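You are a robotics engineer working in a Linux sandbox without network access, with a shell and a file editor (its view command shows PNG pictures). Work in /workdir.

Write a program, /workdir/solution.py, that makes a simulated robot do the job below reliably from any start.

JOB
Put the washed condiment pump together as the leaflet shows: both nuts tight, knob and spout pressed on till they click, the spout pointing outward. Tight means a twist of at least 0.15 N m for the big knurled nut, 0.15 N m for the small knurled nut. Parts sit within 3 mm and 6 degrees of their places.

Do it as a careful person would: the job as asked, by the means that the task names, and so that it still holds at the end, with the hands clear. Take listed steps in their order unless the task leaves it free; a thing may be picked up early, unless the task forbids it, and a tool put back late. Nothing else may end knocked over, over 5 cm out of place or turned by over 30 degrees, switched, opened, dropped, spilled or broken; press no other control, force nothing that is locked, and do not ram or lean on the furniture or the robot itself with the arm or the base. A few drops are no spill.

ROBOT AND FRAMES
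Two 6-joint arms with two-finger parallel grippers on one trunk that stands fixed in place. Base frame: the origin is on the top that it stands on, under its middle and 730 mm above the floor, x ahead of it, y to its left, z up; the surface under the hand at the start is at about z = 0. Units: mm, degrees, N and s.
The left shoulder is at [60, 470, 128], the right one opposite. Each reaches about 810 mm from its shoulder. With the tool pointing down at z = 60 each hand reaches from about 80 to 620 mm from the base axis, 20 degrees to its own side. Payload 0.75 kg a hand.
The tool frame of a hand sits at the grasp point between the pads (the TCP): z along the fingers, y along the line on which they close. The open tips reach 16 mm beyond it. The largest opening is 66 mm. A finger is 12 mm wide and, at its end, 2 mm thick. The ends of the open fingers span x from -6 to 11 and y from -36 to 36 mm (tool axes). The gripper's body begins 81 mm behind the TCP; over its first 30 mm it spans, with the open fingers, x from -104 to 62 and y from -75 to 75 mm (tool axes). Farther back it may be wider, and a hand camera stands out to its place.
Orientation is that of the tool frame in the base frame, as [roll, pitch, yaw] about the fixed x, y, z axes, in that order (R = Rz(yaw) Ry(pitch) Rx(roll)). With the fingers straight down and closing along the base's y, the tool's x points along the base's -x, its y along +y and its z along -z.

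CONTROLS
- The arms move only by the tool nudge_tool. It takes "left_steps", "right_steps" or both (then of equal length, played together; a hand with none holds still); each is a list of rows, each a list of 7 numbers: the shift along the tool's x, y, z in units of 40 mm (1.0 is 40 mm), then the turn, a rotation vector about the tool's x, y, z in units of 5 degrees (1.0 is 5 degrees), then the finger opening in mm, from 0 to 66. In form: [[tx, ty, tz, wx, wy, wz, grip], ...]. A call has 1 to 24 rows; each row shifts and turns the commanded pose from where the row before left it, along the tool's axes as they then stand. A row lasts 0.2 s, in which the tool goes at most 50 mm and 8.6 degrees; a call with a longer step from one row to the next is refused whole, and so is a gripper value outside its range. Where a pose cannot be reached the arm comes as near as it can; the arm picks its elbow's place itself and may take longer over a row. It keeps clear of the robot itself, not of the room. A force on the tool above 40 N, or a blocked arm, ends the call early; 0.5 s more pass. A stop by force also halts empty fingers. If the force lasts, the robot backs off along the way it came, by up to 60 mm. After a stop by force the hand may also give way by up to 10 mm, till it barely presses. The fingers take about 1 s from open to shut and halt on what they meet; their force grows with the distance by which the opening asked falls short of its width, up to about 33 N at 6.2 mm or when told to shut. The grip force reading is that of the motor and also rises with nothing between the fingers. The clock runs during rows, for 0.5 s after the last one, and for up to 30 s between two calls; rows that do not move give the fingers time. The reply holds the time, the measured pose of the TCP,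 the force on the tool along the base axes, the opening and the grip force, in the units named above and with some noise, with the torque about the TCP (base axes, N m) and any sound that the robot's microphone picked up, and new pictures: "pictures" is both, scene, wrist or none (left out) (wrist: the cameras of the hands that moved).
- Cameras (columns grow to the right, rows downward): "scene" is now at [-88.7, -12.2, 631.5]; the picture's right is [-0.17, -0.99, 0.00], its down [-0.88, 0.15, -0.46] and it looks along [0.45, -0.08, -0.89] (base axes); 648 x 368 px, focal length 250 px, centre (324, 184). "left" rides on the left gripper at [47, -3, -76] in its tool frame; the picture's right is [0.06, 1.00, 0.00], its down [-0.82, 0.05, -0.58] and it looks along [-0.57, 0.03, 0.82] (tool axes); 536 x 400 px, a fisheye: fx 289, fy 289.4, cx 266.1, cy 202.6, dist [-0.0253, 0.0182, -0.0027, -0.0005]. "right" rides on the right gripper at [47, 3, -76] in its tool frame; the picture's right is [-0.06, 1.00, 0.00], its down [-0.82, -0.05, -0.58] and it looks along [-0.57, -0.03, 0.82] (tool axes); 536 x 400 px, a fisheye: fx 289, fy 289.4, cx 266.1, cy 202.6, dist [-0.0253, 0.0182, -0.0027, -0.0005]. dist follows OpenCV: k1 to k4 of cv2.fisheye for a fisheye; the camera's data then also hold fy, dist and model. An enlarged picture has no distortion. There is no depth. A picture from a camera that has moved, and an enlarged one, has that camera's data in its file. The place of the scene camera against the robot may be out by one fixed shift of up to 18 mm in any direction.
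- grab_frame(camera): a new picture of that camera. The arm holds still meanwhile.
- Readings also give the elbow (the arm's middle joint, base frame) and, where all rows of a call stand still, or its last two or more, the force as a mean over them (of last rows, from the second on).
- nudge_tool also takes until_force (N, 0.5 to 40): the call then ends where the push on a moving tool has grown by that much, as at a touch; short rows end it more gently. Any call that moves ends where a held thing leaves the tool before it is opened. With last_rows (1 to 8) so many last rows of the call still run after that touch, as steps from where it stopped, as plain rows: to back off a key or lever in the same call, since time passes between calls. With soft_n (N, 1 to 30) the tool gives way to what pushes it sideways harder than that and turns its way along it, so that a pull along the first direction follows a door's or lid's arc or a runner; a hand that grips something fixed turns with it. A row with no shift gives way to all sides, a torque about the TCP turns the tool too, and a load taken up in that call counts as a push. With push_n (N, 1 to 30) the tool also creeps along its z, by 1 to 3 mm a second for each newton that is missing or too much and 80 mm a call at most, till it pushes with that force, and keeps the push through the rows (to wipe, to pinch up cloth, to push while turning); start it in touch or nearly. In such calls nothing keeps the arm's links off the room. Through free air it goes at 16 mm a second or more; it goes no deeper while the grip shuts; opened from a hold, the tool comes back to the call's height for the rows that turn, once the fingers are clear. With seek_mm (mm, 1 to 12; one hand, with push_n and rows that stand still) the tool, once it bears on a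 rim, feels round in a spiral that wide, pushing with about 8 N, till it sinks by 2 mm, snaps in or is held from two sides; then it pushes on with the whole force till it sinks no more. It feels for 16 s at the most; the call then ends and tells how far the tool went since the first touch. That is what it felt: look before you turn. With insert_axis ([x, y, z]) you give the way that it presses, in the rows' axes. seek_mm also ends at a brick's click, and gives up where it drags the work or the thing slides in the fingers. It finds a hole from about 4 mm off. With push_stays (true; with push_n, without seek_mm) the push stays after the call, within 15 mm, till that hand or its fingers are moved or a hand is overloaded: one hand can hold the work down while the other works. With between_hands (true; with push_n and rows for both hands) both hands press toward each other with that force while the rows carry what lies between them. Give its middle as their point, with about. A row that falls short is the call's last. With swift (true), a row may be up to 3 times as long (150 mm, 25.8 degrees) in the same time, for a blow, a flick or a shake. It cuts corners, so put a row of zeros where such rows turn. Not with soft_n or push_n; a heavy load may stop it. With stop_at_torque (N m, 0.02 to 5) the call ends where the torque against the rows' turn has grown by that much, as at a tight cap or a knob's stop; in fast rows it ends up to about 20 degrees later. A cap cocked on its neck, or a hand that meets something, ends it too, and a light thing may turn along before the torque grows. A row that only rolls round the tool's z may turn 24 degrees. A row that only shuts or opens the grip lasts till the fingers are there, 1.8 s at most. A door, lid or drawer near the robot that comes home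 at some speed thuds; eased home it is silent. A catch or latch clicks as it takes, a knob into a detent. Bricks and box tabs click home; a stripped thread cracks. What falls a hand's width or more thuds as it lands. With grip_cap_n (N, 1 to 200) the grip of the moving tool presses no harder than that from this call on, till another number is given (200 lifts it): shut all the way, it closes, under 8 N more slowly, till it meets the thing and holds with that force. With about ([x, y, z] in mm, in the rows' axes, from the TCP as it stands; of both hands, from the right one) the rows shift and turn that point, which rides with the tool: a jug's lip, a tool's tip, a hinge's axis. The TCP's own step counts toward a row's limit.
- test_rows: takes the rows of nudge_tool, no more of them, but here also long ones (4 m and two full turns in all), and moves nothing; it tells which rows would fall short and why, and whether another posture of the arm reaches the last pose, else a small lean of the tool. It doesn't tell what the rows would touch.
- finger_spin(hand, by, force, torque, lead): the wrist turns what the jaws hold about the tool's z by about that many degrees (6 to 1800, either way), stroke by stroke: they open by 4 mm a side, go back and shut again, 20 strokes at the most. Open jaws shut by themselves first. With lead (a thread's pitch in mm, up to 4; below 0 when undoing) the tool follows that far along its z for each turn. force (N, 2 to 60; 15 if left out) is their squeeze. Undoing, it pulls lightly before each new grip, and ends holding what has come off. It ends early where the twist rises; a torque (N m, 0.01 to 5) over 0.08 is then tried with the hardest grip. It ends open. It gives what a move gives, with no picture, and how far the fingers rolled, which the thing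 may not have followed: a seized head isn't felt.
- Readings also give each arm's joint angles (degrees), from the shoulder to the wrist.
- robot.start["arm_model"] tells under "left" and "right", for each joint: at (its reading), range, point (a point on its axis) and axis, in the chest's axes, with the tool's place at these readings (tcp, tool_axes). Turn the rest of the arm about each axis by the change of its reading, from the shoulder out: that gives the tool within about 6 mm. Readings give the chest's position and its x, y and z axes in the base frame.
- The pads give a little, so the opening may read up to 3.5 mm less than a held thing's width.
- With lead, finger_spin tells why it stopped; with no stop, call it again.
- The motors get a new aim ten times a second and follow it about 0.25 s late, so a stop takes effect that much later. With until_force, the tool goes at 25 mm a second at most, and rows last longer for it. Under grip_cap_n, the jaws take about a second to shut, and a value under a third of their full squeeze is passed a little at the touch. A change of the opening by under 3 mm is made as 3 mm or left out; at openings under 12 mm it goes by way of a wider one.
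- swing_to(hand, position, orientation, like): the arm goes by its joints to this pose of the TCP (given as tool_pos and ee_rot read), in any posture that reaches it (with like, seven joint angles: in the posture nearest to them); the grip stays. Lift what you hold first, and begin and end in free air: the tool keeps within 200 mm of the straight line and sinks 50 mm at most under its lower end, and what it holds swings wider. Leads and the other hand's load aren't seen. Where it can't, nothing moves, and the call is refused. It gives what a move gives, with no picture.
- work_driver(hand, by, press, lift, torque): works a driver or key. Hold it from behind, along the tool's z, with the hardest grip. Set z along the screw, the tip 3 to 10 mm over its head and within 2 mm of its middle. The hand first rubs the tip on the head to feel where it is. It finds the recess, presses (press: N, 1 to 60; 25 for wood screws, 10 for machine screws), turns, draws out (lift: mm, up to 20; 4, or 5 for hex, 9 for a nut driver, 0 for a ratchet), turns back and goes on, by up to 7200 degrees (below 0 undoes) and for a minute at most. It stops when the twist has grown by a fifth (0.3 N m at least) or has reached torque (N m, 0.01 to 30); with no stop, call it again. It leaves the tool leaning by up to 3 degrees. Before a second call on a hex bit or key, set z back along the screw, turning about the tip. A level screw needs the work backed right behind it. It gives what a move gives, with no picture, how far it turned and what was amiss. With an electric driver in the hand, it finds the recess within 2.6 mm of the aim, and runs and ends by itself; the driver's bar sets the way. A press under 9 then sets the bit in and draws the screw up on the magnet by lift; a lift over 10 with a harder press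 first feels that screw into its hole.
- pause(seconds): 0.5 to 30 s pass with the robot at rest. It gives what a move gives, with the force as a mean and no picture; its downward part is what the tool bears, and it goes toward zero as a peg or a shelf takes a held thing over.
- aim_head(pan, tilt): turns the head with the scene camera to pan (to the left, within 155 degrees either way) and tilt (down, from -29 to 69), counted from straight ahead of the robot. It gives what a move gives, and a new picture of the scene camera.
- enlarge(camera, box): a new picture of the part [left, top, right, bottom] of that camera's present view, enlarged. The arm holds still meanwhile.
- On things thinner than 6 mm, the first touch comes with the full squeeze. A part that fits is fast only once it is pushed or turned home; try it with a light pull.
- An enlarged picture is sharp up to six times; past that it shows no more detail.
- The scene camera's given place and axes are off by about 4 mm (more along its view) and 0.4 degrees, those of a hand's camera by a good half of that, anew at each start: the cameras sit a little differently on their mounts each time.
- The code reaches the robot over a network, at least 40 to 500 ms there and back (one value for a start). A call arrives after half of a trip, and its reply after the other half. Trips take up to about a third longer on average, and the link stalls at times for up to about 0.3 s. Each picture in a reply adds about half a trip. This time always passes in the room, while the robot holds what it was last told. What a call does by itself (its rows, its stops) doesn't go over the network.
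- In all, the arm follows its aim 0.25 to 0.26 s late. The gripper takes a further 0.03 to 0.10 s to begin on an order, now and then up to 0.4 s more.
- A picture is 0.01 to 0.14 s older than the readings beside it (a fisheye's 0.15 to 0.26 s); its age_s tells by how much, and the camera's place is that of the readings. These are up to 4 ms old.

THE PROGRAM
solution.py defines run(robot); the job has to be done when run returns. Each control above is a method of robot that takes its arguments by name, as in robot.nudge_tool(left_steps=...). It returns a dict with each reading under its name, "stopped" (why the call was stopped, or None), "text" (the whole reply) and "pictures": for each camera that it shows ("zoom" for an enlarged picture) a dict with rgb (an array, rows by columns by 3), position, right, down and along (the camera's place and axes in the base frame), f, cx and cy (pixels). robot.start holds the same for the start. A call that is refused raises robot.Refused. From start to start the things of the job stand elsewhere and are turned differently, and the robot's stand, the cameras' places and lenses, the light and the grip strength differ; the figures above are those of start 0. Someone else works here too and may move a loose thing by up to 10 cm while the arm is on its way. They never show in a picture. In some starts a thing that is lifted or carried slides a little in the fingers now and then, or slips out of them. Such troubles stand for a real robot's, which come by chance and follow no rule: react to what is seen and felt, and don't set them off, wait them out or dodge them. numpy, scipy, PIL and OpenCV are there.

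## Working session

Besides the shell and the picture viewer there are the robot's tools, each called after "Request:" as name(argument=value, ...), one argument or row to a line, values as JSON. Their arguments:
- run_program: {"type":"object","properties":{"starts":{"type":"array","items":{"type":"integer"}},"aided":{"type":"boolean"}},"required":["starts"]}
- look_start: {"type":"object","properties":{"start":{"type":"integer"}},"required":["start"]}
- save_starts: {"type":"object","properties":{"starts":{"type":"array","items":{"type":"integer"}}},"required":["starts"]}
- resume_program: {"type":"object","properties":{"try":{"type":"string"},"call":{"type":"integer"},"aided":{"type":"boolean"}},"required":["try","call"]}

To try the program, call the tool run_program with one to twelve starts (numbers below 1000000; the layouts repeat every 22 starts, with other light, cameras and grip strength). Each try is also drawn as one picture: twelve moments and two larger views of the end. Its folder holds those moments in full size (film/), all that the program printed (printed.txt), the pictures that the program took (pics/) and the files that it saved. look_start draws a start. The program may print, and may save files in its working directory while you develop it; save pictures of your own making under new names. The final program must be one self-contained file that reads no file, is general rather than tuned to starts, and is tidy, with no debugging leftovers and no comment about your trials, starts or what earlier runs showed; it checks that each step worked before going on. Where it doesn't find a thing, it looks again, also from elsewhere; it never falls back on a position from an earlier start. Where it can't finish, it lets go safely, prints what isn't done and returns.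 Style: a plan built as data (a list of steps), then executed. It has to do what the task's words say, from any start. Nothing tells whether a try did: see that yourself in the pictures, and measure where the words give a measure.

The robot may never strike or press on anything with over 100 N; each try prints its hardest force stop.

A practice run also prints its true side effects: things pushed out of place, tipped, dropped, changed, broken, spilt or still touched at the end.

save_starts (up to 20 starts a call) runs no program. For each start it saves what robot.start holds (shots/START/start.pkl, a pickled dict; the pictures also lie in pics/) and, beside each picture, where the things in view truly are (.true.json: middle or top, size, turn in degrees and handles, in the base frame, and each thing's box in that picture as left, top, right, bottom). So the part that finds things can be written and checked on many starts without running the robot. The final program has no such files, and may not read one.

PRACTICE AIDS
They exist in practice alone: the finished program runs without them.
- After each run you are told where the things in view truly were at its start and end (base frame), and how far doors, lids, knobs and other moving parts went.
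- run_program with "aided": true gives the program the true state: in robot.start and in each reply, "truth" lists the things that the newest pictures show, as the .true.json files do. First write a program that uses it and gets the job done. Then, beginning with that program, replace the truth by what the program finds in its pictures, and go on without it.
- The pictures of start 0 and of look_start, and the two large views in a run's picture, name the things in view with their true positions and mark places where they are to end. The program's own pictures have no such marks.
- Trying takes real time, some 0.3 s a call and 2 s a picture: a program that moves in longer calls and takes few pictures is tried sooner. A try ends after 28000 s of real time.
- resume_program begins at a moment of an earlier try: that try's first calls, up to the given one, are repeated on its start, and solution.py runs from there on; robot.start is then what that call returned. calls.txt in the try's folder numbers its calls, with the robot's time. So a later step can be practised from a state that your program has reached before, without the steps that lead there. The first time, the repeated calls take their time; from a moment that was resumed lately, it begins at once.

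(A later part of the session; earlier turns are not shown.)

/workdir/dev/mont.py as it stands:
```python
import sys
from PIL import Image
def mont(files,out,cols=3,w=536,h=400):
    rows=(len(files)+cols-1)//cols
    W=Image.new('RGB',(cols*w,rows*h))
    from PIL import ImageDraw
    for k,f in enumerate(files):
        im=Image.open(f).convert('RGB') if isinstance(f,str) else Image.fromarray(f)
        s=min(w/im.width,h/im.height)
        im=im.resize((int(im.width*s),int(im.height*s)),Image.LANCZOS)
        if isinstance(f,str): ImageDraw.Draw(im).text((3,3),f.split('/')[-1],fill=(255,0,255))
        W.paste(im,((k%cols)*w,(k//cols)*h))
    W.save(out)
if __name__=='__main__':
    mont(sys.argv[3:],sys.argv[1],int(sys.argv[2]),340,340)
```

```bash
cd /workdir; cat dev/trace.py dev/off.py dev/t85.py dev/det2.py; cat runs/076_start3319/printed.txt | grep -n -i -E "spring|STEP" | head -60
```

```text
import inspect
def trace(cls,name,after):
    f=getattr(cls,name)
    def g(self,*a,**k):
        try: r=f(self,*a,**k)
        except Setback as e:
            if not hasattr(e,'logged'): e.logged=1; log('SETBACK in',name,e)
            raise
        after(self,r,*a,**k); return r
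    setattr(cls,name,g)
def caller(n=2): return sys._getframe(n).f_code.co_name
_refit=refit
def refit(thing,view,pivot,doubt,hiders,anew=False):
    r=_refit(thing,view,pivot,doubt,hiders,anew); who=caller()
    if who=='moved':
        if sys._getframe(1).f_locals['slide'] or sys._getframe(1).f_locals['swing']: return r
        who='see_load'
    if who=='<genexpr>': return r
    log(' ',who,thing.name,'%.2f'%r[1],difference(r[0].T,thing.T),snap(view,[[r[0]],[h for h in hiders if h.name=='fingers']],who+'_'+thing.name,hiders,r[1]<.6))
    return r
_sight=sight
def sight(things,view,pivot,doubt,hiders=(),rolls=(0,)):
    F=_sight(things,view,pivot,doubt,hiders,rolls); who=caller()
    if who=='within': PUMPS.append(F)
    if who=='calibrate':
        log('  cal %.2f'%F.share,F.count,difference(inverse(F.move)@view.T,view.T),snap(view,[[t.moved(F.move) for t in things],hiders],'cal',hiders) if F.share<.55 else '')
    return F
PUMPS=[]
_see_pump=Eyes.see_pump
def see_pump(self,arm,mm=1.0):
    PUMPS.clear(); T=self.bench.things['body'].T@frame(100*Z)
    try: view=_see_pump(self,arm,mm)
    except Setback: log('  pump LOST',['%.2f'%F.share for F in PUMPS]); raise
    best=max(F.share for F in PUMPS); hid=self.hiders(arm)
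    log('  pump %.2f'%PUMPS[0].share,'(%.2f)'%best if len(PUMPS)>1 else '',PUMPS[0].count,difference(self.bench.things['body'].T@frame(100*Z),T),snap(view,[self.bench.pump,hid],'pump',hid,best<.55 or caller()=='is_down_the_bore'))
    return view
Eyes.see_pump=see_pump
_see_fitted=Eyes.see_fitted
def see_fitted(self,arm,view,name,doubt):
    old=self.bench.things[name]; r=_see_fitted(self,arm,view,name,doubt); new=self.bench.things[name]
    if caller()!='see_plate':
        hid=self.hiders(arm)+self.bench.others(name); a=view.agreement([new],hid)
        log('  see_fitted',name,'%.2f'%a,r,difference(new.T,old.T),snap(view,[[new],[arm.fingers]],'fitted_'+name,hid,a<.6))
    return r
Eyes.see_fitted=see_fitted
_see_load=Eyes.see_load
def see_load(self,arm,*a,**k):
    old=arm.load; _see_load(self,arm,*a,**k); d=difference(arm.load.T,old.T)
    if norm(d[:3])>2 or norm(d[3:])>4: log('  LOAD MOVED',old.name,d)
Eyes.see_load=see_load
_find=Search.find
def find(self,kinds,sure):
    t=time.process_time(); r=_find(self,kinds,sure); self.explain; out=[]
    for x in r: out.append('%s%s %s tilt %.0f a%.2f'%(x.name,'',x.middle.round(0),angle_between(x.axis,Z),self.view.agreement([x],self.hiders+self.bench.others(x.name,*BOARDS))))
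    log('FIND',[k.thing.name for k in kinds] if len(kinds)<4 else len(kinds),sure,'%.0fs'%(time.process_time()-t),'->','; '.join(out),snap(self.view,[r,self.bench.others(*[x.name for x in r])],'find',self.hiders,len(r)<len(kinds)<4) if len(kinds)!=8 else ''); return r
Search.find=find
trace(Arm,'inch',lambda self,r,T,point=PAD,*a,**k: log('    inch miss',apply(self.tool,point)-apply(T,point),difference(self.tool,T)[3:],'F',self.reading('ft_force')))
trace(Arm,'glide',lambda self,r,T,*a,**k: log('    glide miss',difference(self.tool,T),'F',self.reading('ft_force')))
trace(Arm,'set_grip',lambda self,r,o,**k: log('    grip',o,self.width,self.reading('gripper_force')))
trace(Arm,'roll',lambda self,r,d,*a,**k: log('    roll %.0f'%d,r,'j6 %.1f'%self.q[5],self.reading('moment'),self.reading('ft_force')))
trace(Arm,'bear_down',lambda self,r,q,n: log('    bear',n,difference(self.tool,self.pose_at(q)),self.reading('ft_force')))
trace(Hands,'move',lambda self,r,arm,T,*a: log('go',arm.side,arm.q.round(0),'miss',difference(arm.tool,T),'lag',arm.lag))
trace(Hands,'look_in',lambda self,r,arm,entry,*k: log('OFFSET',self.offset(arm,entry),'lean %.1f'%angle_between(arm.load.axis,Z)))
trace(Hands,'withdraw',lambda self,r,arm: log('WITHDRAWN',arm.side,arm.held and arm.held.name))
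trace(Hands,'set_aside',lambda self,r,arm: log('SET ASIDE'))
trace(Job,'misfit',lambda self,r,name,h: log('MISFIT',name,r,'body',self.bench.things['body'].T[:2,3],'%.1f'%bearing(self.bench.things['body'].T[:3,0])))
def _plan(self,r,name,*a): c,d=r; log('NO PLAN',name,self.lenience) if c is NO_CHOICE else log('PLAN',name,'direct' if d else 'relay',c.arm.side,'cost %.1f'%c.cost,'open',c.opening,'tilt',-np.degrees(np.arctan2(c.grasp[2,0],-c.grasp[2,2])).round(),c.arm.postures(c.thing.T@c.grasp).round(0),c.arm.postures(c.goal@c.grasp).round(0),c.thing.middle.round(0),c.goal[:3,3].round(0))
trace(Planner,'plan',_plan)
trace(Arm,'swing',lambda self,r,T,**k: log('SWING',self.side,difference(self.read_pose,T),self.chain.pose(self.q+self.lag)[:3,3]-T[:3,3]))
trace(Arm,'may_follow',lambda self,r,p: r or log('FALLS SHORT',p[-1].round(0),'%.0f'%self.own_room(self.chain.pose(p[-1]))))
_print=print
def print(*a,**k):
    if 'file' not in k:
        log('PRINT',*a); e=sys.exc_info()[1]
        if e is not None and not isinstance(e,(Setback,Impasse)):
            import traceback; log('CRASH',traceback.format_exc())
    _print(*a,**k)
_carry=Job.carry_out
def carry_out(self,step):
    k=PLAN.index(step); save(k,self); import resource; log('STEP',k,step.words,'robot %.0f s'%self.link.now['time_s'],'cpu %.0f'%time.process_time(),'MB',resource.getrusage(0).ru_maxrss//1024)
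    try: _carry(self,step)
    except (Setback,Impasse): raise
    except Exception:
        import traceback; log('CRASH',traceback.format_exc()); raise
Job.carry_out=carry_out
trace(Job,'recover',lambda self,r,keep: save('r%d'%NCALL[0],self))

def save(tag,J):
    pk=lambda t: None if t is None else (t.name,t.T,t.doubt); H=J.hands; B=J.bench
    d=dict(arms=[{k:(pk(v) if k=='held' else v) for k,v in a.__dict__.items() if k!='link'} for a in H.arms],things=[pk(t) for t in B.others()],doubted=B.doubted,head=H.eyes.head,
           fitted=B.fitted,clutter=B.clutter,cal=[H.arms.index(a) for a in H.calibrated],n=NCALL[0],now={k:v for k,v in H.link.now.items() if k not in('pictures','truth')},snaps=(J.link.snaps,J.snaps_before))
    for a in d['arms']:
        a['chain']=a['chain'].__dict__; a['lens']=dict(a['lens'].__dict__,image=None,emphasis=None)
    pickle.dump(d,open('state_%s.pkl'%tag,'wb'))
def restore(robot,path):
    d=pickle.load(open('/workdir/runs/'+path,'rb')); NCALL[0]=d['n']
    def mk(t):
        if t is None: return None
        x=KINDS[t[0]].thing.at(frame(t[1][:3,3],Rotation.from_matrix(t[1][:3,:3]).as_matrix())); x.doubt=t[2]; return x
    link=Link(robot); link.now={**d['now'],**robot.start}; B=Bench(); B.things={t[0]:mk(t) for t in d['things']}; B.fitted=d['fitted']; B.clutter=d['clutter']; B.doubted=d['doubted']
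    H=Hands.__new__(Hands); H.link=link; H.bench=B; H.arms=[]
    for a in d['arms']:
        A=Arm.__new__(Arm); A.__dict__=dict(a,link=link); A.chain=Chain.__new__(Chain); A.chain.__dict__=a['chain']; A.lens=View.__new__(View); A.lens.__dict__=a['lens']
        A.held=mk(a['held']); H.arms.append(A)
    H.main=H.arms[0]; H.eyes=Eyes(link,B); H.eyes.head=d['head']; H.planner=Planner(H.arms,B); H.calibrated=[H.arms[i] for i in d['cal']]
    J=Job.__new__(Job); J.link=link; J.bench=B; J.hands=H; J.arm=H.main; J.eyes=H.eyes; J.planner=H.planner; link.snaps,J.snaps_before=d['snaps']
    return J
def resume(robot,folder,tag,first,last=99):
    J=restore(robot,'%s/state_%s.pkl'%(folder,tag))
    for step in PLAN[first:last+1]:
        try: J.carry_out(step)
        except Impasse as e: log('IMPASSE',e); J.give_up(); return
from lib import *
import types
NCALL=[0]
_t=open('/workdir/dev/trace.py').read()
exec(_t[_t.index('def restore'):_t.index('def resume')],globals())
def offline(path):
    return restore(types.SimpleNamespace(start={}),path)
def lv(folder,k):
    d,groups,hid=pickle.load(open(f'/workdir/runs/{folder}/d{k:03d}.pkl','rb'))
    V=View.__new__(View); V.__dict__=d; V.image=d['image'].astype(np.float32)/256; V.emphasis=np.ones(V.image.shape[:2],np.float32)
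    mk=lambda n,T,o=None: (jaws(o) if n=='fingers' else KINDS[n].thing).at(T)
    return V,[[mk(*t) for t in g if t[0] in KINDS] for g in groups],[mk(*t) for t in hid if t[0] in KINDS or t[0]=='fingers']
def out(*ims): Image.fromarray(np.hstack(ims)).save('/workdir/pics/a.png')
from off import *
J=offline('076_start3306/state_r209.pkl'); ims=[]
for k in (69,70,71):
    V,g,hid=lv('076_start3306',k)
    S=Search(V,J.bench.without(['small nut']),hid+UPRIGHTS+STAND); S.explain(); kind=KINDS['small nut']
    spots=S.spots(kind); true=V.project(vec(415,-184,16.5))[0]; print(k,'scale %.2f'%S.scale,V.scale(vec(415,-184,16)),'true',true,'spots',[s.tolist() for s in spots])
    im=np.clip(V.image,0,255).astype(np.uint8)
    a=im.copy(); a[S.odd]=(255,0,255); a[S.enclosed]=(0,0,255)
    gs=S.guesses(kind,true.round().astype(int))
    best=None
    for sc,th in gs[:4]:
        r=S.refined(th); c=S.weigh(r); print('   guess %.2f'%sc,th.middle.round(),th.axis,'->',r.middle.round(),r.axis,'%.2f ev %.0f agree %.2f'%(c.score,c.evidence,V.agreement([r],hid)))
        if best is None or c.score>best.score: best=c
    r=int(45*V.scale(best.thing.middle)); u,v=true.astype(int); box=np.s_[max(v-r,0):v+r,max(u-r,0):u+r]
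    ims.append(np.vstack([cv2.resize(x[box],(330,330),interpolation=cv2.INTER_CUBIC) for x in (im,draw(V,[best.thing],hid,spacing=4*V.scale(best.thing.middle)),a)]))
out(*ims)
from t52 import *
import det
def one(run):
    s=int(run.split('start')[1]); V,M=views(run); B=Bench(); ts=[time.time()]
    S=Search(V,B,UPRIGHTS+STAND); S.heed_table(); S.find([KINDS[n] for n in LEAFLETS],.22); S=Search(M,B,UPRIGHTS+STAND)
    for names,sure in ((BOARDS,.35),(['body'],.35),(PARTS[1:9],.6),(PARTS[1:],.35)): S.find([KINDS[n] for n in B.lost(names)],sure); ts.append(time.time())
    det.report(run,B,M,survey_rec(s%22)[2] if s%22<20 else [],np.diff(ts))
for r in sys.argv[1:]: one(r)
1:put the spring into the barrel: the spring is not where it was
2:put the spring into the barrel: the spring is not where it was
```

```bash
cd /workdir; ls runs/076_start3319 | head -30; cat dev/dbg.py; awk '/^STEP 2/,/^STEP 3/' runs/076_start3319/log.txt | grep -v -E "inch miss|glide miss" | cut -c1-220 | head -70
```

```text
calls.txt
d001_find.jpg
d002_find.jpg
d003_find.jpg
d004_find.jpg
d005.pkl
d005_find.jpg
d006.pkl
d006_find.jpg
d007.pkl
d007_find.jpg
d008.pkl
d008_find.jpg
d009.pkl
d009_find.jpg
d010_find.jpg
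d011_close_look_inlet_ball.jpg
d012_close_look_inlet_ball.jpg
d013_see_load_inlet_ball.jpg
d014_pump.jpg
d015_see_load_inlet_ball.jpg
d016_pump.jpg
d017_see_load_inlet_ball.jpg
d018.pkl
d018_pump.jpg
d019_shows_down_bore_inlet_ball.jpg
d020.pkl
d020_find.jpg
d021.pkl
d021_close_look_spring.jpg
import pickle, time, sys, os
from PIL import Image
np.set_printoptions(precision=2,suppress=True,linewidth=200)
LOG=open('log.txt','a'); T0=time.time(); NCALL=[0]; NPIC=[0]
def log(*a): print('[%d %.0fs]'%(NCALL[0],time.time()-T0),*a,file=LOG,flush=True)
_call=Link.__call__
def _logged(self,control,**k):
    r=_call(self,control,**k); NCALL[0]+=1
    if r.get('stopped'): log('STOPPED',control,r['stopped'])
    for line in r['text'].split('\n'):
        if not line.startswith(('left','right','chest','head pan','time_s')) and 'times; it has' not in line and line.strip(): log('TEXT',control,line)
    return r
Link.__call__=_logged
def snap(view,groups,tag,hiders=(),keep=True):
    im=np.clip(view.image,0,255).astype(np.uint8).copy()
    for things,color in zip(groups,[(255,0,255),(0,255,0),(255,255,0)]):
        if not things: continue
        for p in view.outline(things,[h for h in hiders if h not in things],6.0)[1]:
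            cv2.circle(im,(int(p[0]*16),int(p[1]*16)),14,color,-1,cv2.LINE_AA,4)
    NPIC[0]+=1; name='d%03d_%s.jpg'%(NPIC[0],tag.replace(' ','_')); Image.fromarray(im).save(name,quality=88)
    if not keep: return name
    d=dict(view.__dict__,fields={},emphasis=None); d['image']=np.clip(view.image*256,0,65535).astype(np.uint16)
    pickle.dump((d,[[(t.name,t.T) for t in g] for g in groups],[(t.name,t.T,getattr(t,'opening',None)) for t in hiders]),open(name[:4]+'.pkl','wb')); return name

_jaws=jaws
def jaws(o):
    t=_jaws(o); t.opening=o; return t
```

```bash
cd /workdir; awk '/STEP 2 /,/STEP 3 /' runs/076_start3319/log.txt | grep -v -E "inch miss|glide miss" | cut -c1-220 | head -60
```

```text
[67 268s] STEP 2 put the spring into the barrel robot 151 s cpu 51 MB 347
[67 284s] PLAN spring direct right cost 3.4 open 44 tilt 20.0 [  5.  15. 105. -18.  72. 132.] [ 49.   2. 109.  -2.  49.   3.] [ 420. -497.   29.] [ 336. -158.   68.]
[68 289s] go right [  7.  13.  97. -16.  82. 130.] miss [-0.31 -0.27  0.07  0.37 -0.29  0.18] lag [ 0.05 -0.79 -0.56 -0.06  0.16  0.06]
[69 291s] TEXT grab_frame taken
[69 292s]   cal 0.98 188 [ 0.32  1.3   0.08 -0.07  0.06  0.12] 
[69 297s] FIND ['spring'] 0.5 1s ->  d020_find.jpg
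[70 301s]   close_look spring 0.11 [  4.95   1.03 -15.85  -0.    -0.05 163.07] d021_close_look_spring.jpg
[70 302s] FIND ['spring'] 0.3 1s ->  d022_find.jpg
[70 302s] PRINT put the spring into the barrel: the spring is not where it was
[71 304s]     grip 44 44.0 0.1
[71 304s] WITHDRAWN right None
[72 306s] go right [  7.   9.  86.  -4.  88. 127.] miss [-1.94  1.09  1.38  0.01  0.04 -0.02] lag [-0.02 -0.66 -0.63 -0.07  0.08 -0.01]
[73 307s] TEXT grab_frame taken
[73 307s]   cal 0.84 389 [-0.05 -0.08  0.69  0.07 -0.03  0.01] 
[73 313s] FIND ['spring'] 0.5 2s ->  d023_find.jpg
[74 317s] go right [ -2. -16.  95.  -0. 101.  -2.] miss [-1.59 -0.04  2.07 -0.13 -0.49 -0.11] lag [-0.05 -0.44 -0.67 -0.02  0.1  -0.07]
[84 338s] FIND ['spring'] 0.5 2s ->  d024_find.jpg
[85 341s] go right [36. -0. 98. -1. 78.  5.] miss [ 0.26 -0.2  -3.4  -0.42  0.39 -0.01] lag [-0.05 -0.63 -0.7   0.03  0.09 -0.09]
[86 343s] TEXT grab_frame taken
[86 343s]   cal 0.73 1115 [ 0.08 -0.22 -0.04  0.03 -0.07  0.08] 
[86 349s] FIND ['spring'] 0.5 1s ->  d025_find.jpg
[87 351s] go right [ 57. -13. 107.  -0.  84.  -3.] miss [ 0.2  -0.45  1.23  0.3  -0.09 -0.02] lag [ 0.   -0.52 -0.71 -0.01  0.12 -0.04]
[88 353s] TEXT grab_frame taken
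[88 353s]   cal 0.74 1311 [ 0.67  0.59  0.42 -0.03  0.07 -0.  ] 
[88 358s] FIND ['spring', 'small nut'] 0.5 2s -> small nut [ 303. -296.   25.] tilt 95 a0.63 d026_find.jpg
[89 362s] go right [ 48.  10.  91.   4.  59. -14.] miss [ 1.82 -1.53 -2.64 -0.52  0.29 -0.16] lag [ 0.1  -0.7  -0.62  0.05 -0.03 -0.02]
[90 364s] TEXT grab_frame taken
[90 364s]   cal 0.74 684 [ 0.46  0.46  1.2  -0.23  0.21 -0.1 ] 
[90 366s] FIND ['spring'] 0.5 1s ->  d027_find.jpg
[91 368s] go right [ 65.   5.  90.   7.  69. -27.] miss [-0.62  1.96  0.45  0.17 -0.06  0.24] lag [ 0.04 -0.77 -0.5   0.03  0.    0.01]
[92 369s] TEXT grab_frame taken
[92 370s]   cal 0.75 525 [ 0.17  0.65  1.38 -0.2   0.2  -0.13] 
[92 372s] FIND ['spring'] 0.5 1s ->  d028_find.jpg
[93 375s] go right [  7.  -0.  93.   0.  85. -23.] miss [ 0.09 -0.14  0.63  0.02 -0.16  0.07] lag [ 0.05 -0.73 -0.5   0.03  0.03  0.05]
[94 377s] TEXT grab_frame taken
[94 377s]   cal 0.75 804 [ 0.16 -0.68 -0.35  0.1  -0.02  0.04] 
[94 380s] FIND ['spring', 'small nut'] 0.5 2s -> spring [ 419. -497.   29.] tilt 0 a0.58; small nut [ 654. -399.   17.] tilt 81 a0.64 d029_find.jpg
[94 382s] PLAN spring direct right cost 3.4 open 44 tilt 10.0 [ -6.   3. 120.   5.  48. -25.] [ 48.   7. 100.   2.  63. -15.] [ 419. -497.   29.] [ 336. -158.   68.]
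[95 386s] go right [ -7.  -3. 116.   4.  58. -24.] miss [ 0.6  -0.13  1.71 -0.05 -0.42 -0.01] lag [ 0.05 -0.63 -0.5   0.02  0.09  0.06]
[96 387s] TEXT grab_frame taken
[96 388s]   cal 0.61 471 [-0.45 -0.21 -0.4  -0.02  0.03  0.09] 
[96 392s] FIND ['small nut', 'spring'] 0.5 1s -> small nut [ 423. -499.    7.] tilt 0 a0.63 d030_find.jpg
[97 395s]   close_look spring 0.17 [ -4.14  -3.11 -10.29  -0.04   0.04 120.09] d031_close_look_spring.jpg
[97 396s] FIND ['spring'] 0.3 1s ->  d032_find.jpg
[97 396s] PRINT put the spring into the barrel: the spring is not where it was
[98 397s]     grip 44 44.0 0.1
[98 397s] WITHDRAWN right None
[99 399s] go right [ -7. -21. 117.   2.  67.  -8.] miss [-3.13  1.4   2.36 -0.07 -0.05  0.21] lag [-0.04 -0.34 -0.56  0.06 -0.12  0.04]
[100 400s] TEXT grab_frame taken
[100 401s]   cal 0.80 631 [ 0.38 -1.09  0.48  0.05  0.2   0.1 ] 
[100 401s] FIND ['spring'] 0.5 1s ->  d033_find.jpg
[101 403s] go right [ -2. -15.  94.  -0. 101.  -2.] miss [ 1.68  0.56 -1.26 -0.1   0.24  0.19] lag [-0.13 -0.51 -0.5   0.1  -0.1   0.03]
[111 414s] FIND ['spring'] 0.5 1s -> spring [444.  66.  37.] tilt 0 a0.55 d034_find.jpg
[111 415s] PLAN spring direct right cost 4.9 open 44 tilt 40.0 [ 57.  41.  67. -15.  34.  22.] [ 64.  26.  80. -34.  96. 126.] [444.  66.  37.] [ 336. -158.   68.]
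[113 421s] go right [ 58.  32.  76. -16.  35.  23.] miss [-0.72 -1.04 -6.5  -0.68  0.44 -0.05] lag [-0.13 -0.7  -0.56  0.09 -0.18  0.03]
[114 422s] TEXT grab_frame taken
[114 423s]   cal 0.67 286 [ 0.41 -0.33  0.02  0.29  0.19 -0.03] 
[115 425s]   close_look spring 0.65 [ -1.57   0.12  -0.91  -0.26   0.07 175.97] d035_close_look_spring.jpg
[115 427s] FIND ['spring'] 0.3 1s -> spring [441.  64.  37.] tilt 0 a0.47 d036_find.jpg
[116 429s]   close_look spring 0.68 [ 1.52  1.57 -1.07 -0.14 -0.14 61.73] d037_close_look_spring.jpg
```

```bash
cd /workdir; head -30 runs/076_start3319/log.txt | cut -c1-250; cat dev/pics.sh; dev/pics.sh 076 3319 3 9 20 21 26 29 30
```

```text
[0 0s] STEP 0 find the parts robot 0 s cpu 1 MB 98
[2 2s] SWING right [ 2.3  0.6 -4.5  0.   1.2 -0. ] [1.8  0.6  0.43]
[4 3s] SWING left [ 2.2 -0.2 -4.9 -0.1  1.2  0. ] [ 1.75 -0.24  0.01]
[14 13s] FIND ['first leaflet', 'second leaflet'] 0.22 1s -> first leaflet [ 582. -193.  131.] tilt 119 a0.62; second leaflet [590. 541. 131.] tilt 120 a0.51 d001_find.jpg
[14 37s] FIND ['peg board', 'drying board'] 0.35 5s -> peg board [336.  50.  16.] tilt 0 a0.57; drying board [ 344. -384.   10.] tilt 0 a0.44 d002_find.jpg
[14 49s] FIND ['body'] 0.35 3s -> body [ 337. -191.   64.] tilt 0 a0.65 d003_find.jpg
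[14 87s] FIND 8 0.6 9s -> big nut [ 136. -198.   11.] tilt 0 a0.76; first collar [ 215. -151.    8.] tilt 0 a0.86; small nut [485.  72.   7.] tilt 0 a0.60; knob [ 250. -224.   13.] tilt 0 a0.71; inlet ball [364. -21.  18.] tilt 0 a0.79; outlet ball [
[14 140s] FIND 5 0.35 13s -> plunger [213. -89.  49.] tilt 0 a0.65; cover plate [ 417. -384.   24.] tilt 0 a0.58; spout [255.  84.  20.] tilt 91 a0.58; second collar [ 406. -202.   12.] tilt 88 a0.54 d004_find.jpg
[24 163s] FIND ['spring'] 0.5 2s ->  d005_find.jpg
[25 166s] go right [ 49.   3.  74.  -0. 103.  49.] miss [-0.59 -0.28 -3.11 -0.58  0.44  0.23] lag [-0.03 -0.6  -0.61  0.01  0.03  0.07]
[26 168s] TEXT grab_frame taken
[26 169s]   cal 0.77 992 [-3.04 -2.22  2.04  0.3   0.32 -0.23] 
[27 171s] go right [ 52.  17.  64.  -1.  99. -29.] miss [ 1.46  0.02 -2.12 -0.39  0.03 -0.14] lag [-0.01 -0.76 -0.55  0.1  -0.02  0.05]
[28 173s] TEXT grab_frame taken
[28 173s]   cal 0.71 853 [ 1.3  -1.08  1.16 -0.19 -0.07 -0.1 ] 
[29 175s] go right [ 67.  31.  46. -16. 104. -87.] miss [-2.02  0.81  2.12  0.08  0.13  0.14] lag [-0.09 -0.8  -0.31  0.05 -0.21  0.07]
[30 177s] TEXT grab_frame taken
[30 177s]   cal 0.73 858 [ 0.21 -0.3  -1.08  0.18  0.29 -0.02] 
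[32 182s] go right [ 34. -13. 106.  19.  85.  92.] miss [ 0.24 -0.78  0.75  0.2  -0.4  -0.38] lag [-0.04 -0.63 -0.41  0.07 -0.07  0.  ]
[33 183s] TEXT grab_frame taken
[33 184s]   cal 0.81 950 [-1.02  0.48 -0.77 -0.14 -0.1   0.09] 
[34 186s] go right [36. -0. 98. -1. 77.  5.] miss [ 0.5   1.12 -1.43  0.08 -0.01 -0.04] lag [-0.07 -0.71 -0.43  0.05  0.05 -0.04]
[35 188s] TEXT grab_frame taken
[35 188s]   cal 0.74 1128 [-0.23 -0.84 -0.35  0.12 -0.03  0.08] 
[35 189s] FIND ['spring'] 0.5 1s ->  d006_find.jpg
[36 192s] go right [ 57. -13. 107.  -0.  84.  -4.] miss [-0.2  -1.03  3.43  0.29 -0.04  0.03] lag [-0.   -0.56 -0.32 -0.   -0.11  0.04]
[37 193s] TEXT grab_frame taken
[37 194s]   cal 0.75 1324 [ 0.79  0.7   0.31 -0.03  0.15 -0.01] 
[37 196s] FIND ['spring', 'small nut'] 0.5 2s ->  d007_find.jpg
[38 199s] go right [ 48.  10.  92.   4.  59. -14.] miss [ 0.13 -0.72 -3.75 -0.57  0.43 -0.26] lag [ 0.   -0.73 -0.3   0.07 -0.23 -0.09]
#!/bin/bash
# pics.sh 046 1 cols k...
cd /workdir/runs/$1_start$2; c=$3; shift; shift; shift; f=""; for k in "$@"; do f="$f $(ls d$(printf %03d $k)_*.jpg)"; done; python /workdir/dev/mont.py /workdir/pics/a.png $c $f
```

View /workdir/pics/a.png

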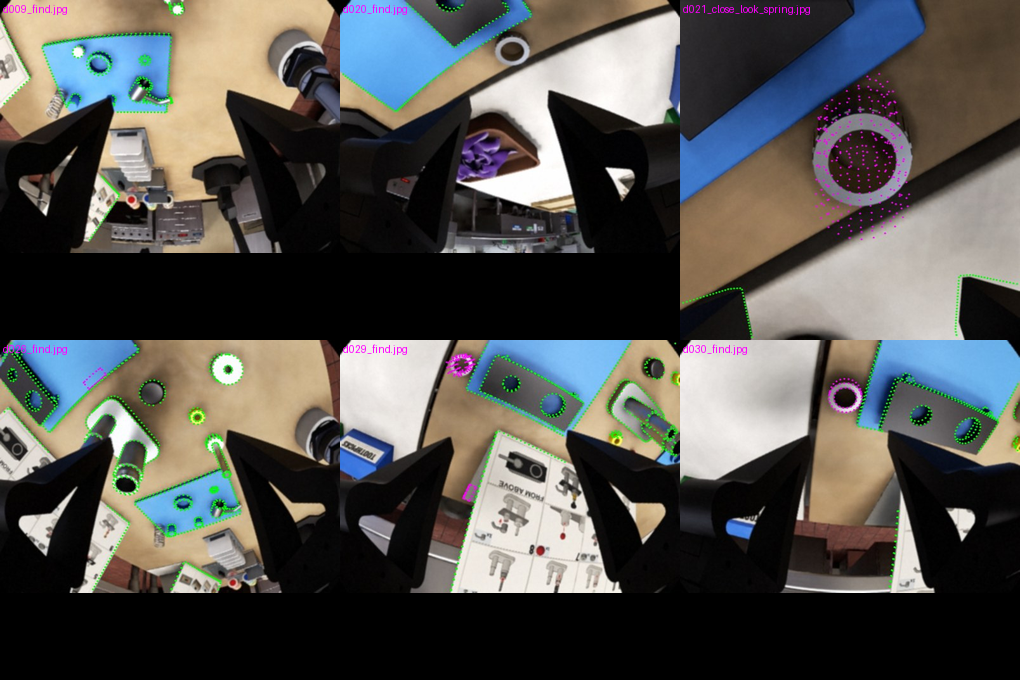

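```bash
cd /workdir; cat src/30_vision*; du -sh runs; df -h . | tail -1; ls runs | tr '\n' ' ' | cut -c1-1500; ls runs/076_start3306/pics | wc -l; ls runs/073_start*/pics | wc -l
```

```text
# ---------------------------------------------------------------------------
# Pictures, and fitting shapes to their edges.
# ---------------------------------------------------------------------------

Fit = namedtuple("Fit", "move share count information")


def doubled(normals):
    return np.c_[normals[:, 0] ** 2 - normals[:, 1] ** 2, 2 * normals.prod(1)].astype(np.float32)


def steepness(image):
    """The two parts of a picture's squared slope, with its direction doubled."""
    gx, gy = (cv2.Sobel(image, cv2.CV_32F, *d, scale=1 / 8) for d in ((1, 0), (0, 1)))
    dot = functools.partial(np.einsum, "ijk,ijk->ij")
    return dot(gx, gx) - dot(gy, gy), 2 * dot(gx, gy)


def lattice(reach, stride):
    """A square grid of shifts in a picture."""
    k = np.arange(-int(reach / stride + 1), int(reach / stride + 1) + 1) * stride
    return np.dstack(np.meshgrid(k, k))


class View:
    """A picture with its lens and its camera's pose. emphasis tells how much an edge counts at each pixel."""

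    def __init__(self, picture, T=None):
        self.image = cv2.GaussianBlur(picture["rgb"].astype(np.float32), (0, 0), 0.8)
        self.size = vec(*self.image.shape[1::-1])
        self.focal = vec(picture["f"], picture.get("fy", picture["f"]))
        self.centre = vec(picture["cx"], picture["cy"]) - 0.5
        self.dist = picture.get("dist")
        axes = np.c_[picture["right"], picture["down"], picture["along"]]
        self.told = frame(picture["position"], Rotation.from_matrix(axes).as_matrix())
        self.T = self.told if T is None else T
        self.emphasis = np.ones(self.image.shape[:2], np.float32)
        self.fields = {}

    @property
    def eye(self):
        return self.T[:3, 3]

    def project(self, points):
        p = (np.atleast_2d(points) - self.eye) @ self.T[:3, :3]
        if self.dist is None:
            return p[:, :2] / np.maximum(p[:, 2:], 1e-3) * self.focal + self.centre
        r = np.maximum(norm(p[:, :2], axis=1), 1e-9)
        theta = np.arctan2(r, p[:, 2])
        bent = theta * np.polyval([*self.dist[::-1], 1], np.minimum(theta, 1.3) ** 2)
        return p[:, :2] * (bent / r)[:, None] * self.focal + self.centre

    def rays(self, pixels):
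        p = (np.atleast_2d(pixels) - self.centre) / self.focal
        if self.dist is not None:
            bent = theta = np.maximum(norm(p, axis=1), 1e-9)
            for _ in range(4):
                theta = bent / np.polyval([*self.dist[::-1], 1], theta ** 2)
            p = p * (np.tan(theta) / bent)[:, None]
        return unit(np.c_[p, np.ones(len(p))]) @ self.T[:3, :3].T

    def on_level(self, pixels, z):
        d = self.rays(pixels)
        return self.eye + d * ((z - self.eye[2]) / np.minimum(d[:, 2], -1e-3))[:, None]

    def scale(self, point):
        """Pixels per mm at a point."""
        return self.focal[0] / norm(point - self.eye)

    def inside(self, pixels, margin=3):
        return ((pixels >= margin) & (pixels <= self.size - 1 - margin)).all(1)

    def sample(self, pixels, image=None):
        grid = np.asarray(pixels if pixels.ndim > 2 else pixels[None], np.float32)
        values = cv2.remap(self.image if image is None else image, grid, None, cv2.INTER_LINEAR,
                           borderMode=cv2.BORDER_REPLICATE)
        return values if pixels.ndim > 2 else values[0]

    def outline(self, things, hiders=(), spacing=4.0):
        """Visible edge points of the things: in space, in the picture, and their normals there."""
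        pieces = []
        for thing in things:
            points, tangents = thing.edges(self.eye, spacing / self.scale(thing.T[:3, 3]))
            seen = self.inside(self.project(points))
            for other in things:
                if other is not thing:
                    seen &= ~other.hides(points, self.eye)
            for other in hiders:
                seen &= ~other.hides(points, self.eye, 1.0)
            pieces.append((points[seen], tangents[seen]))
        points, tangents = joined(pieces)
        pixels = self.project(points)
        along = self.project(points + 0.1 * tangents) - pixels
        return points, pixels, unit(along)[:, ::-1] * (1, -1)

    def seek_edges(self, pixels, normals, reach):
        """For each point the way along its normal to the likeliest edge, and that edge's weight."""
        k = np.arange(-reach - 1.5, reach + 1.6, 0.5)
        line = pixels[:, None] + k[None, :, None] * normals[:, None]
        aside = (normals[:, ::-1] * (1.5, -1.5))[:, None]
        strips = [self.sample(line + s * aside) for s in (-1, 0, 1)]
        profile = sum(strips) / 3
        slope = norm(profile[:, 4:] - profile[:, :-4], axis=2) / 2
        sideways = norm(strips[2] - strips[0], axis=2)[:, 3:-3] / 3
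        before, here, after = slope[:, :-2], slope[:, 1:-1], slope[:, 2:]
        strength = here / (here + 8.0) * ((here > before) & (here >= after) & (here > 2 * sideways) & (here > 2))
        strength, k = strength * self.sample(line[:, 3:-3], self.emphasis), k[3:-3]
        best = np.argmax(strength * np.exp(-0.5 * (k / reach) ** 2), axis=1)
        pick = np.arange(len(pixels)), best
        curve = np.minimum(before[pick] - 2 * here[pick] + after[pick], -1e-6)
        return k[best] + 0.25 * (before[pick] - after[pick]) / curve, strength[pick]

    def field(self, blur):
        """Edge direction (doubled angle) times strength, spread by a blur."""
        if not self.fields:
            a, b = steepness(self.image)
            power = np.hypot(a, b) + 1e-6
            slope, half = np.sqrt(power), np.arctan2(b, a) / 2
            here = np.dstack(np.meshgrid(*(np.arange(length, dtype=np.float32) for length in self.size)))
            step = np.dstack([np.cos(half), np.sin(half)])
            crest = (slope >= self.sample(here + step, slope)) & (slope > self.sample(here - step, slope))
            weight = crest * power / (power + 36.0) * (slope > 2.5) * self.emphasis
            self.fields[0] = np.dstack([a, b]) * (weight / power)[..., None]
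        if blur not in self.fields:
            wide = cv2.GaussianBlur(self.fields[0], (0, 0), blur) * (2.5 * blur)
            self.fields[blur] = wide / np.maximum(norm(wide, axis=2, keepdims=True), 1)
        return self.fields[blur]

    def slide(self, pixels, normals, reach, blur=1.5):
        """How well an outline lies on edges for each shift within reach: (scores, shifts)."""
        spots, shifts = np.round(pixels).astype(int), lattice(reach, max(1, int(blur)))
        low, high = spots.min(0) + shifts.min(), spots.max(0) + shifts.max() + 1
        patch = np.zeros((*(high - low)[::-1], 2), np.float32)
        a, b = np.maximum(low, 0), np.minimum(high, self.size.astype(int))
        patch[a[1] - low[1]:b[1] - low[1], a[0] - low[0]:b[0] - low[0]] = self.field(blur)[a[1]:b[1], a[0]:b[0]]
        pitch = (1, patch.shape[1])
        found = patch.view(np.complex64).take(((spots - low) @ pitch)[:, None] + (shifts @ pitch).ravel())
        scores = (doubled(normals).view(np.complex64).conj().T @ found).real / len(spots)
        return scores.reshape(shifts.shape[:2]), shifts

    def agreement(self, things, hiders=(), blur=1.5):
        """How well the things' outline lies on edges, from about 0 to 1."""
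        _, pixels, normals = self.outline(things, hiders)
        if len(pixels) < 8:
            return 0.0
        return float((self.sample(pixels, self.field(blur)) * doubled(normals)).sum(1).mean())

    def best_shift(self, things, reach, hiders=(), blur=1.5):
        """The shift in the picture that lays the things' outline best on edges, and its score."""
        _, pixels, normals = self.outline(things, hiders, 5.0)
        if len(pixels) < 8:
            return np.zeros(2), 0.0
        scores, shifts = self.slide(pixels, normals, reach, blur)
        best = np.unravel_index(np.argmax(scores), scores.shape)
        return shifts[best].astype(float), float(scores[best])


def fit(things, view, pivot, doubt, start=None, hiders=(), reaches=(6, 4, 3, 2, 1.5, 1.5)):
    """The common motion of the things that lays their edges on those in the view.

    doubt is the covariance, before looking, of the shift and of the turn round the pivot. The things
    may also look a little too large or small, so their size tells only roughly how far off they are."""
    prior = block_diag(inverse(doubt), 1 / 0.15 ** 2)
    x = np.zeros(6) if start is None else np.array(start, float)
    result = Fit(motion(x, pivot), 0.0, 0, np.zeros((6, 6)))
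    for reach in reaches:
        move = motion(x, pivot)
        points, pixels, normals = view.outline([thing.moved(move) for thing in things], hiders)
        if len(points) < 4:
            return result
        slopes = np.stack([((view.project(points + 0.01 * e) - pixels) * normals).sum(1) * 100 for e in (X, Y, Z)], 1)
        outward = points - points.mean(0)
        J = np.c_[slopes, np.radians(np.cross(points - pivot - x[:3], slopes)),
                  (slopes * outward).sum(1) / np.sqrt((outward ** 2).sum(1).mean())]
        blur = np.maximum(0.25 * norm(slopes, axis=1), 1)
        gap, strength = view.seek_edges(pixels, normals, max(reach, 1.5 * np.median(blur)))
        step = np.zeros(7)
        trust = min(1.0, 60 / len(gap)) / (0.35 * blur) ** 2
        tolerance = np.maximum(0.25 * reach + 0.1, 0.5 * blur)
        for _ in range(6):
            weight = trust * strength / (1 + ((gap - J @ step) / tolerance) ** 2) ** 1.5
            total = J.T @ (J * weight[:, None]) + prior
            step = np.linalg.solve(total, J.T @ (weight * gap) - prior[:, :6] @ x)
        x = np.r_[x[:3] + step[:3], rotvec_of(turn(step[3:6]) @ turn(x[3:]))]
        share = np.mean((strength > 0) & (np.abs(gap - J @ step) < blur))
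        information = (total - prior - np.outer(total[6], total[6]) / total[6, 6])[:6, :6]
        result = Fit(motion(x, pivot), float(share), len(gap), information)
    return result


def sight(things, view, pivot, doubt, hiders=(), rolls=(0,)):
    """Like fit, but it first searches the picture as widely as the doubt asks for."""
    points, pixels, normals = view.outline(things, hiders)
    if len(points) < 8:
        return Fit(np.eye(4), 0.0, 0, np.zeros((6, 6)))

    def drift(points, motions):
        """How points move in the picture with each of some small motions."""
        moved = [view.project(apply(motion(0.01 * x, pivot), points)) for x in motions]
        return 100 * (np.stack(moved, 1) - view.project(points)[:, None])

    spot = points[np.argmin(norm(pixels - pixels.mean(0), axis=1))]
    J = drift(spot, np.eye(6))[0].T
    scatter = J @ doubt @ J.T + 0.01 * np.eye(2)
    likeliest = np.linalg.solve(scatter, J @ doubt)
    reach = min(3 * np.sqrt(np.linalg.eigvalsh(scatter)[-1]), 120)
    blur = 3 if reach > 25 else 1.5
    shifts = lattice(reach, int(blur)).reshape(-1, 2)
    odds = 0.002 * (shifts * np.linalg.solve(scatter, shifts.T).T).sum(1)
    trials = []
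    for roll in rolls:
        spun = about(view.eye, turn(unit(spot - view.eye) * roll))
        if len(rolls) > 1:
            points, pixels, normals = view.outline([thing.moved(spun) for thing in things], hiders)
        some = slice(None, None, len(points) // 300 + 1)
        found = view.sample(pixels[some, None] + shifts @ drift(points[some], likeliest), view.field(blur))
        scores = np.einsum("isk,ik->s", found, doubled(normals[some])) / len(found) - odds
        trials.append((scores.max(), motion(shifts[scores.argmax()] @ likeliest, pivot) @ spun))
    move = max(trials, key=lambda trial: trial[0])[1]
    start = np.r_[apply(move, pivot) - pivot, rotvec_of(move[:3, :3])]
    reaches = [r for r in (12, 9, 6, 4) if r < reach / 3] + [3, 2, 1.5, 1.5]
    return fit(things, view, pivot, doubt, start, hiders, reaches)
15G	runs
/dev/vda        252G   17G   65G  21% /
002_start0 003_start1 003_start18 003_start2 004_start0 005_start0 006_start0 006_start2 006_start4 007_start0 007_start1 007_start2 007_start3 007_start4 007_start5 007_start6 007_start7 007_start8 007_start9 008_start10 008_start11 008_start12 008_start13 008_start14 008_start15 008_start16 008_start17 008_start18 008_start19 009_start0 010_start0 011_start0 012_start0 012_start5 013_start0 013_start5 014_start0 015_start0 016_start0 017_start0 018_start0 019_start0 020_start0 021_start0 022_start0 023_start0 024_start0 025_start0 026_start0 027_start0 028_start0 029_start0 030_start0 031_start0 032_start0 033_start0 034_start0 035_start0 036_start0 037_start0 038_start0 039_start0 040_start0 041_start0 042_start0 043_start0 044_start0 045_start0 046_start1 046_start12 046_start2 047_start1 048_start1 048_start12 048_start2 048_start3 048_start4 048_start5 049_start1 049_start12 049_start19 049_start2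 049_start3 049_start4 049_start5 050_start10 050_start11 050_start13 050_start6 050_start7 050_start8 050_start9 051_start10 051_start14 051_start15 051_start16 051_start28 051_start29 051_start31 051_start41 052_start31 053_start10 053_start14 053_start17 053_start18 053_start24 053_start29 053_start47 053_start53 054_start14 055_start14 056_start14 057_start22 057_start23 057_start26 057_start27 057_start30 057_start33 057_start34 057_start35 057_start36 057_start37 057_start38 057_start40 058_start40 059_start35 060_start33 061_start36 062_start36 063_start35 064_start35 06
386
3429
```

```bash
cd /workdir; grep -E "close_look small|FIND|PRINT" runs/076_start3306/log.txt | awk -F'[][ ]' '$2>205' | cut -c1-170 | head -70
```

```text
[207 613s] PRINT put the small nut on the riser: the right arm was stopped in row 7 (right hand): the held thing left the tool; the commanded pose is now the measured one
[212 619s] FIND ['small nut'] 0.5 1s ->  d069_find.jpg
[223 635s] FIND ['small nut'] 0.5 2s ->  d070_find.jpg
[225 641s] FIND ['small nut'] 0.5 0s ->  d071_find.jpg
[227 645s] FIND ['small nut'] 0.5 1s ->  d072_find.jpg
[229 650s] FIND ['small nut'] 0.5 0s ->  d073_find.jpg
[231 654s] FIND ['small nut'] 0.5 1s ->  d074_find.jpg
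[233 662s] FIND ['small nut'] 0.5 1s ->  d075_find.jpg
[235 670s] FIND ['small nut'] 0.5 1s -> small nut [ 615. -376.   18.] tilt 78 a0.64 d076_find.jpg
[238 701s] FIND ['small nut'] 0.5 0s ->  d078_find.jpg
[239 703s]   close_look small nut 0.05 [-0.61  0.21 -0.56 -0.92  0.01 -0.01] d079_close_look_small_nut.jpg
[239 704s] FIND ['small nut'] 0.3 0s ->  d080_find.jpg
[239 704s] PRINT put the small nut on the riser: the small nut is not where it was
[243 710s] FIND ['small nut'] 0.5 1s ->  d081_find.jpg
[254 723s] FIND ['small nut'] 0.5 2s ->  d082_find.jpg
[256 729s] FIND ['small nut'] 0.5 1s ->  d083_find.jpg
[258 733s] FIND ['small nut'] 0.5 1s -> small nut [289. 228.  18.] tilt 72 a0.67 d084_find.jpg
[261 753s] FIND ['small nut'] 0.5 0s ->  d085_find.jpg
[262 755s]   close_look small nut 0.21 [-1.    1.61 -1.94 -1.1  -8.72  0.64] d086_close_look_small_nut.jpg
[262 756s] FIND ['small nut'] 0.3 0s -> small nut [435. 200.  17.] tilt 96 a0.40 d087_find.jpg
[263 758s]   close_look small nut 0.59 [ 2.54  0.99  2.07 -0.13  0.06  0.22] d088_close_look_small_nut.jpg
[266 776s] FIND ['small nut'] 0.5 1s -> small nut [373. 216.  17.] tilt 94 a0.66 d090_find.jpg
[267 778s]   close_look small nut 0.56 [ 0.38 -0.24  0.39  0.17  0.03  0.59] d091_close_look_small_nut.jpg
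[267 779s] FIND ['small nut'] 0.3 1s -> small nut [373. 216.  17.] tilt 94 a0.66 d092_find.jpg
[268 782s]   close_look small nut 0.66 [-0.03 -0.36 -0.5   0.09  3.29  0.27] d093_close_look_small_nut.jpg
[270 799s] FIND ['small nut'] 0.5 1s ->  d095_find.jpg
[271 801s]   close_look small nut 0.45 [ -2.47   1.54   1.48  -0.06 -11.4    0.28] d096_close_look_small_nut.jpg
[271 802s] FIND ['small nut'] 0.3 1s ->  d097_find.jpg
[274 821s]   close_look small nut 0.45 [ 0.    0.25 -0.11 -0.    0.75  0.01] d098_close_look_small_nut.jpg
[274 822s] FIND ['small nut'] 0.3 0s ->  d099_find.jpg
[277 827s]   close_look small nut 0.47 [-0.58  0.25  0.72  0.15 -6.41 -0.65] d101_close_look_small_nut.jpg
[283 836s] PRINT put the small nut on the riser: the fingers did not close on the small nut
[290 850s] FIND ['small nut'] 0.5 1s -> small nut [295. 214.  17.] tilt 86 a0.67 d102_find.jpg
[295 876s]   close_look small nut 0.65 [ 1.75  4.66  0.12 -0.07  4.82  3.21] d103_close_look_small_nut.jpg
[295 877s] FIND ['small nut'] 0.3 1s -> small nut [296. 219.  17.] tilt 92 a0.62 d104_find.jpg
[296 879s]   close_look small nut 0.40 [ 0.34 -0.09  0.18  0.23 -0.85  3.48] d105_close_look_small_nut.jpg
[296 879s] PRINT put the small nut on the riser: there is little room to take hold of the small nut
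[301 917s] FIND ['small nut'] 0.5 1s ->  d106_find.jpg
[302 919s]   close_look small nut 0.22 [-2.39  0.84  0.9   0.14 -2.49 -0.26] d107_close_look_small_nut.jpg
[302 921s] FIND ['small nut'] 0.3 1s -> small nut [325. 224.  17.] tilt 89 a0.51 d108_find.jpg
[303 923s]   close_look small nut 0.65 [ 1.38  0.55 -0.2  -0.63 -0.04  0.34] d109_close_look_small_nut.jpg
[306 950s]   close_look small nut 0.70 [ 5.72 -1.68 -1.13 11.79  0.97 -0.61] d110_close_look_small_nut.jpg
[306 954s] FIND ['small nut'] 0.3 1s -> small nut [287. 296.  18.] tilt 79 a0.60 d111_find.jpg
[307 957s]   close_look small nut 0.49 [-1.48  2.46  4.51 -0.06 -2.    0.55] d112_close_look_small_nut.jpg
[307 957s] PRINT put the small nut on the riser: there is little room to take hold of the small nut
[312 991s]   close_look small nut 0.76 [-6.03 -2.83 10.79  1.69  0.09  0.02] d113_close_look_small_nut.jpg
[312 995s] FIND ['small nut'] 0.3 1s -> small nut [295. 307.  17.] tilt 90 a0.67 d114_find.jpg
[313 997s]   close_look small nut 0.38 [ 0.37  1.55 -2.21 -0.2  -0.44  1.68] d115_close_look_small_nut.jpg
[313 997s] PRINT put the small nut on the riser: there is little room to take hold of the small nut
[318 1042s]   close_look small nut 0.62 [ 6.15  0.55 -0.67 -0.43 -0.03  0.01] d116_close_look_small_nut.jpg
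[318 1047s] FIND ['small nut'] 0.3 1s -> small nut [303. 207.  17.] tilt 81 a0.66 d117_find.jpg
[319 1049s]   close_look small nut 0.64 [-0.21  0.36  0.24  0.31 -1.49  3.09] d118_close_look_small_nut.jpg
[319 1049s] PRINT put the small nut on the riser: there is little room to take hold of the small nut
[325 1127s]   close_look small nut 0.71 [ 4.09 -2.11 -2.07  6.44  0.37 -0.04] d120_close_look_small_nut.jpg
[325 1132s] FIND ['small nut'] 0.3 1s -> small nut [382. 233.  17.] tilt 90 a0.55 d121_find.jpg
[326 1135s]   close_look small nut 0.37 [-1.19 -0.88 -2.31  0.17  0.14  0.07] d122_close_look_small_nut.jpg
[329 1140s]   close_look small nut 0.61 [ 0.09 -0.03 -0.11 -0.13 -0.11  0.12] d123_close_look_small_nut.jpg
[335 1148s] PRINT put the small nut on the riser: the fingers did not close on the small nut
[342 1166s] FIND ['small nut'] 0.5 1s ->  d124_find.jpg
[354 1197s] FIND ['small nut'] 0.5 3s ->  d125_find.jpg
[356 1208s] FIND ['small nut'] 0.5 1s ->  d126_find.jpg
[358 1219s] FIND ['small nut'] 0.5 1s ->  d127_find.jpg
[360 1230s] FIND ['small nut'] 0.5 1s ->  d128_find.jpg
[362 1241s] FIND ['small nut'] 0.5 1s ->  d129_find.jpg
[364 1262s] FIND ['small nut'] 0.5 1s -> small nut [ 656. -376.   18.] tilt 77 a0.64 d130_find.jpg
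[368 1343s]   close_look small nut 0.33 [ 2.04  0.1  -0.32 -0.67 -0.35  0.41] d131_close_look_small_nut.jpg
[368 1346s] FIND ['small nut'] 0.3 1s -> small nut [ 632. -435.   17.] tilt 89 a0.44 d132_find.jpg
[369 1348s]   close_look small nut 0.15 [-0.4   2.7  -0.18  0.19  2.1  -2.24] d133_close_look_small_nut.jpg
[369 1348s] PRINT put the small nut on the riser: the small nut is not where it was
[375 1362s] FIND ['small nut'] 0.5 1s ->  d134_find.jpg
```

```bash
cd /workdir; dev/pics.sh 076 3306 3 69 88 93 103 110 113 120 123 131
```

```text
(no output)
```

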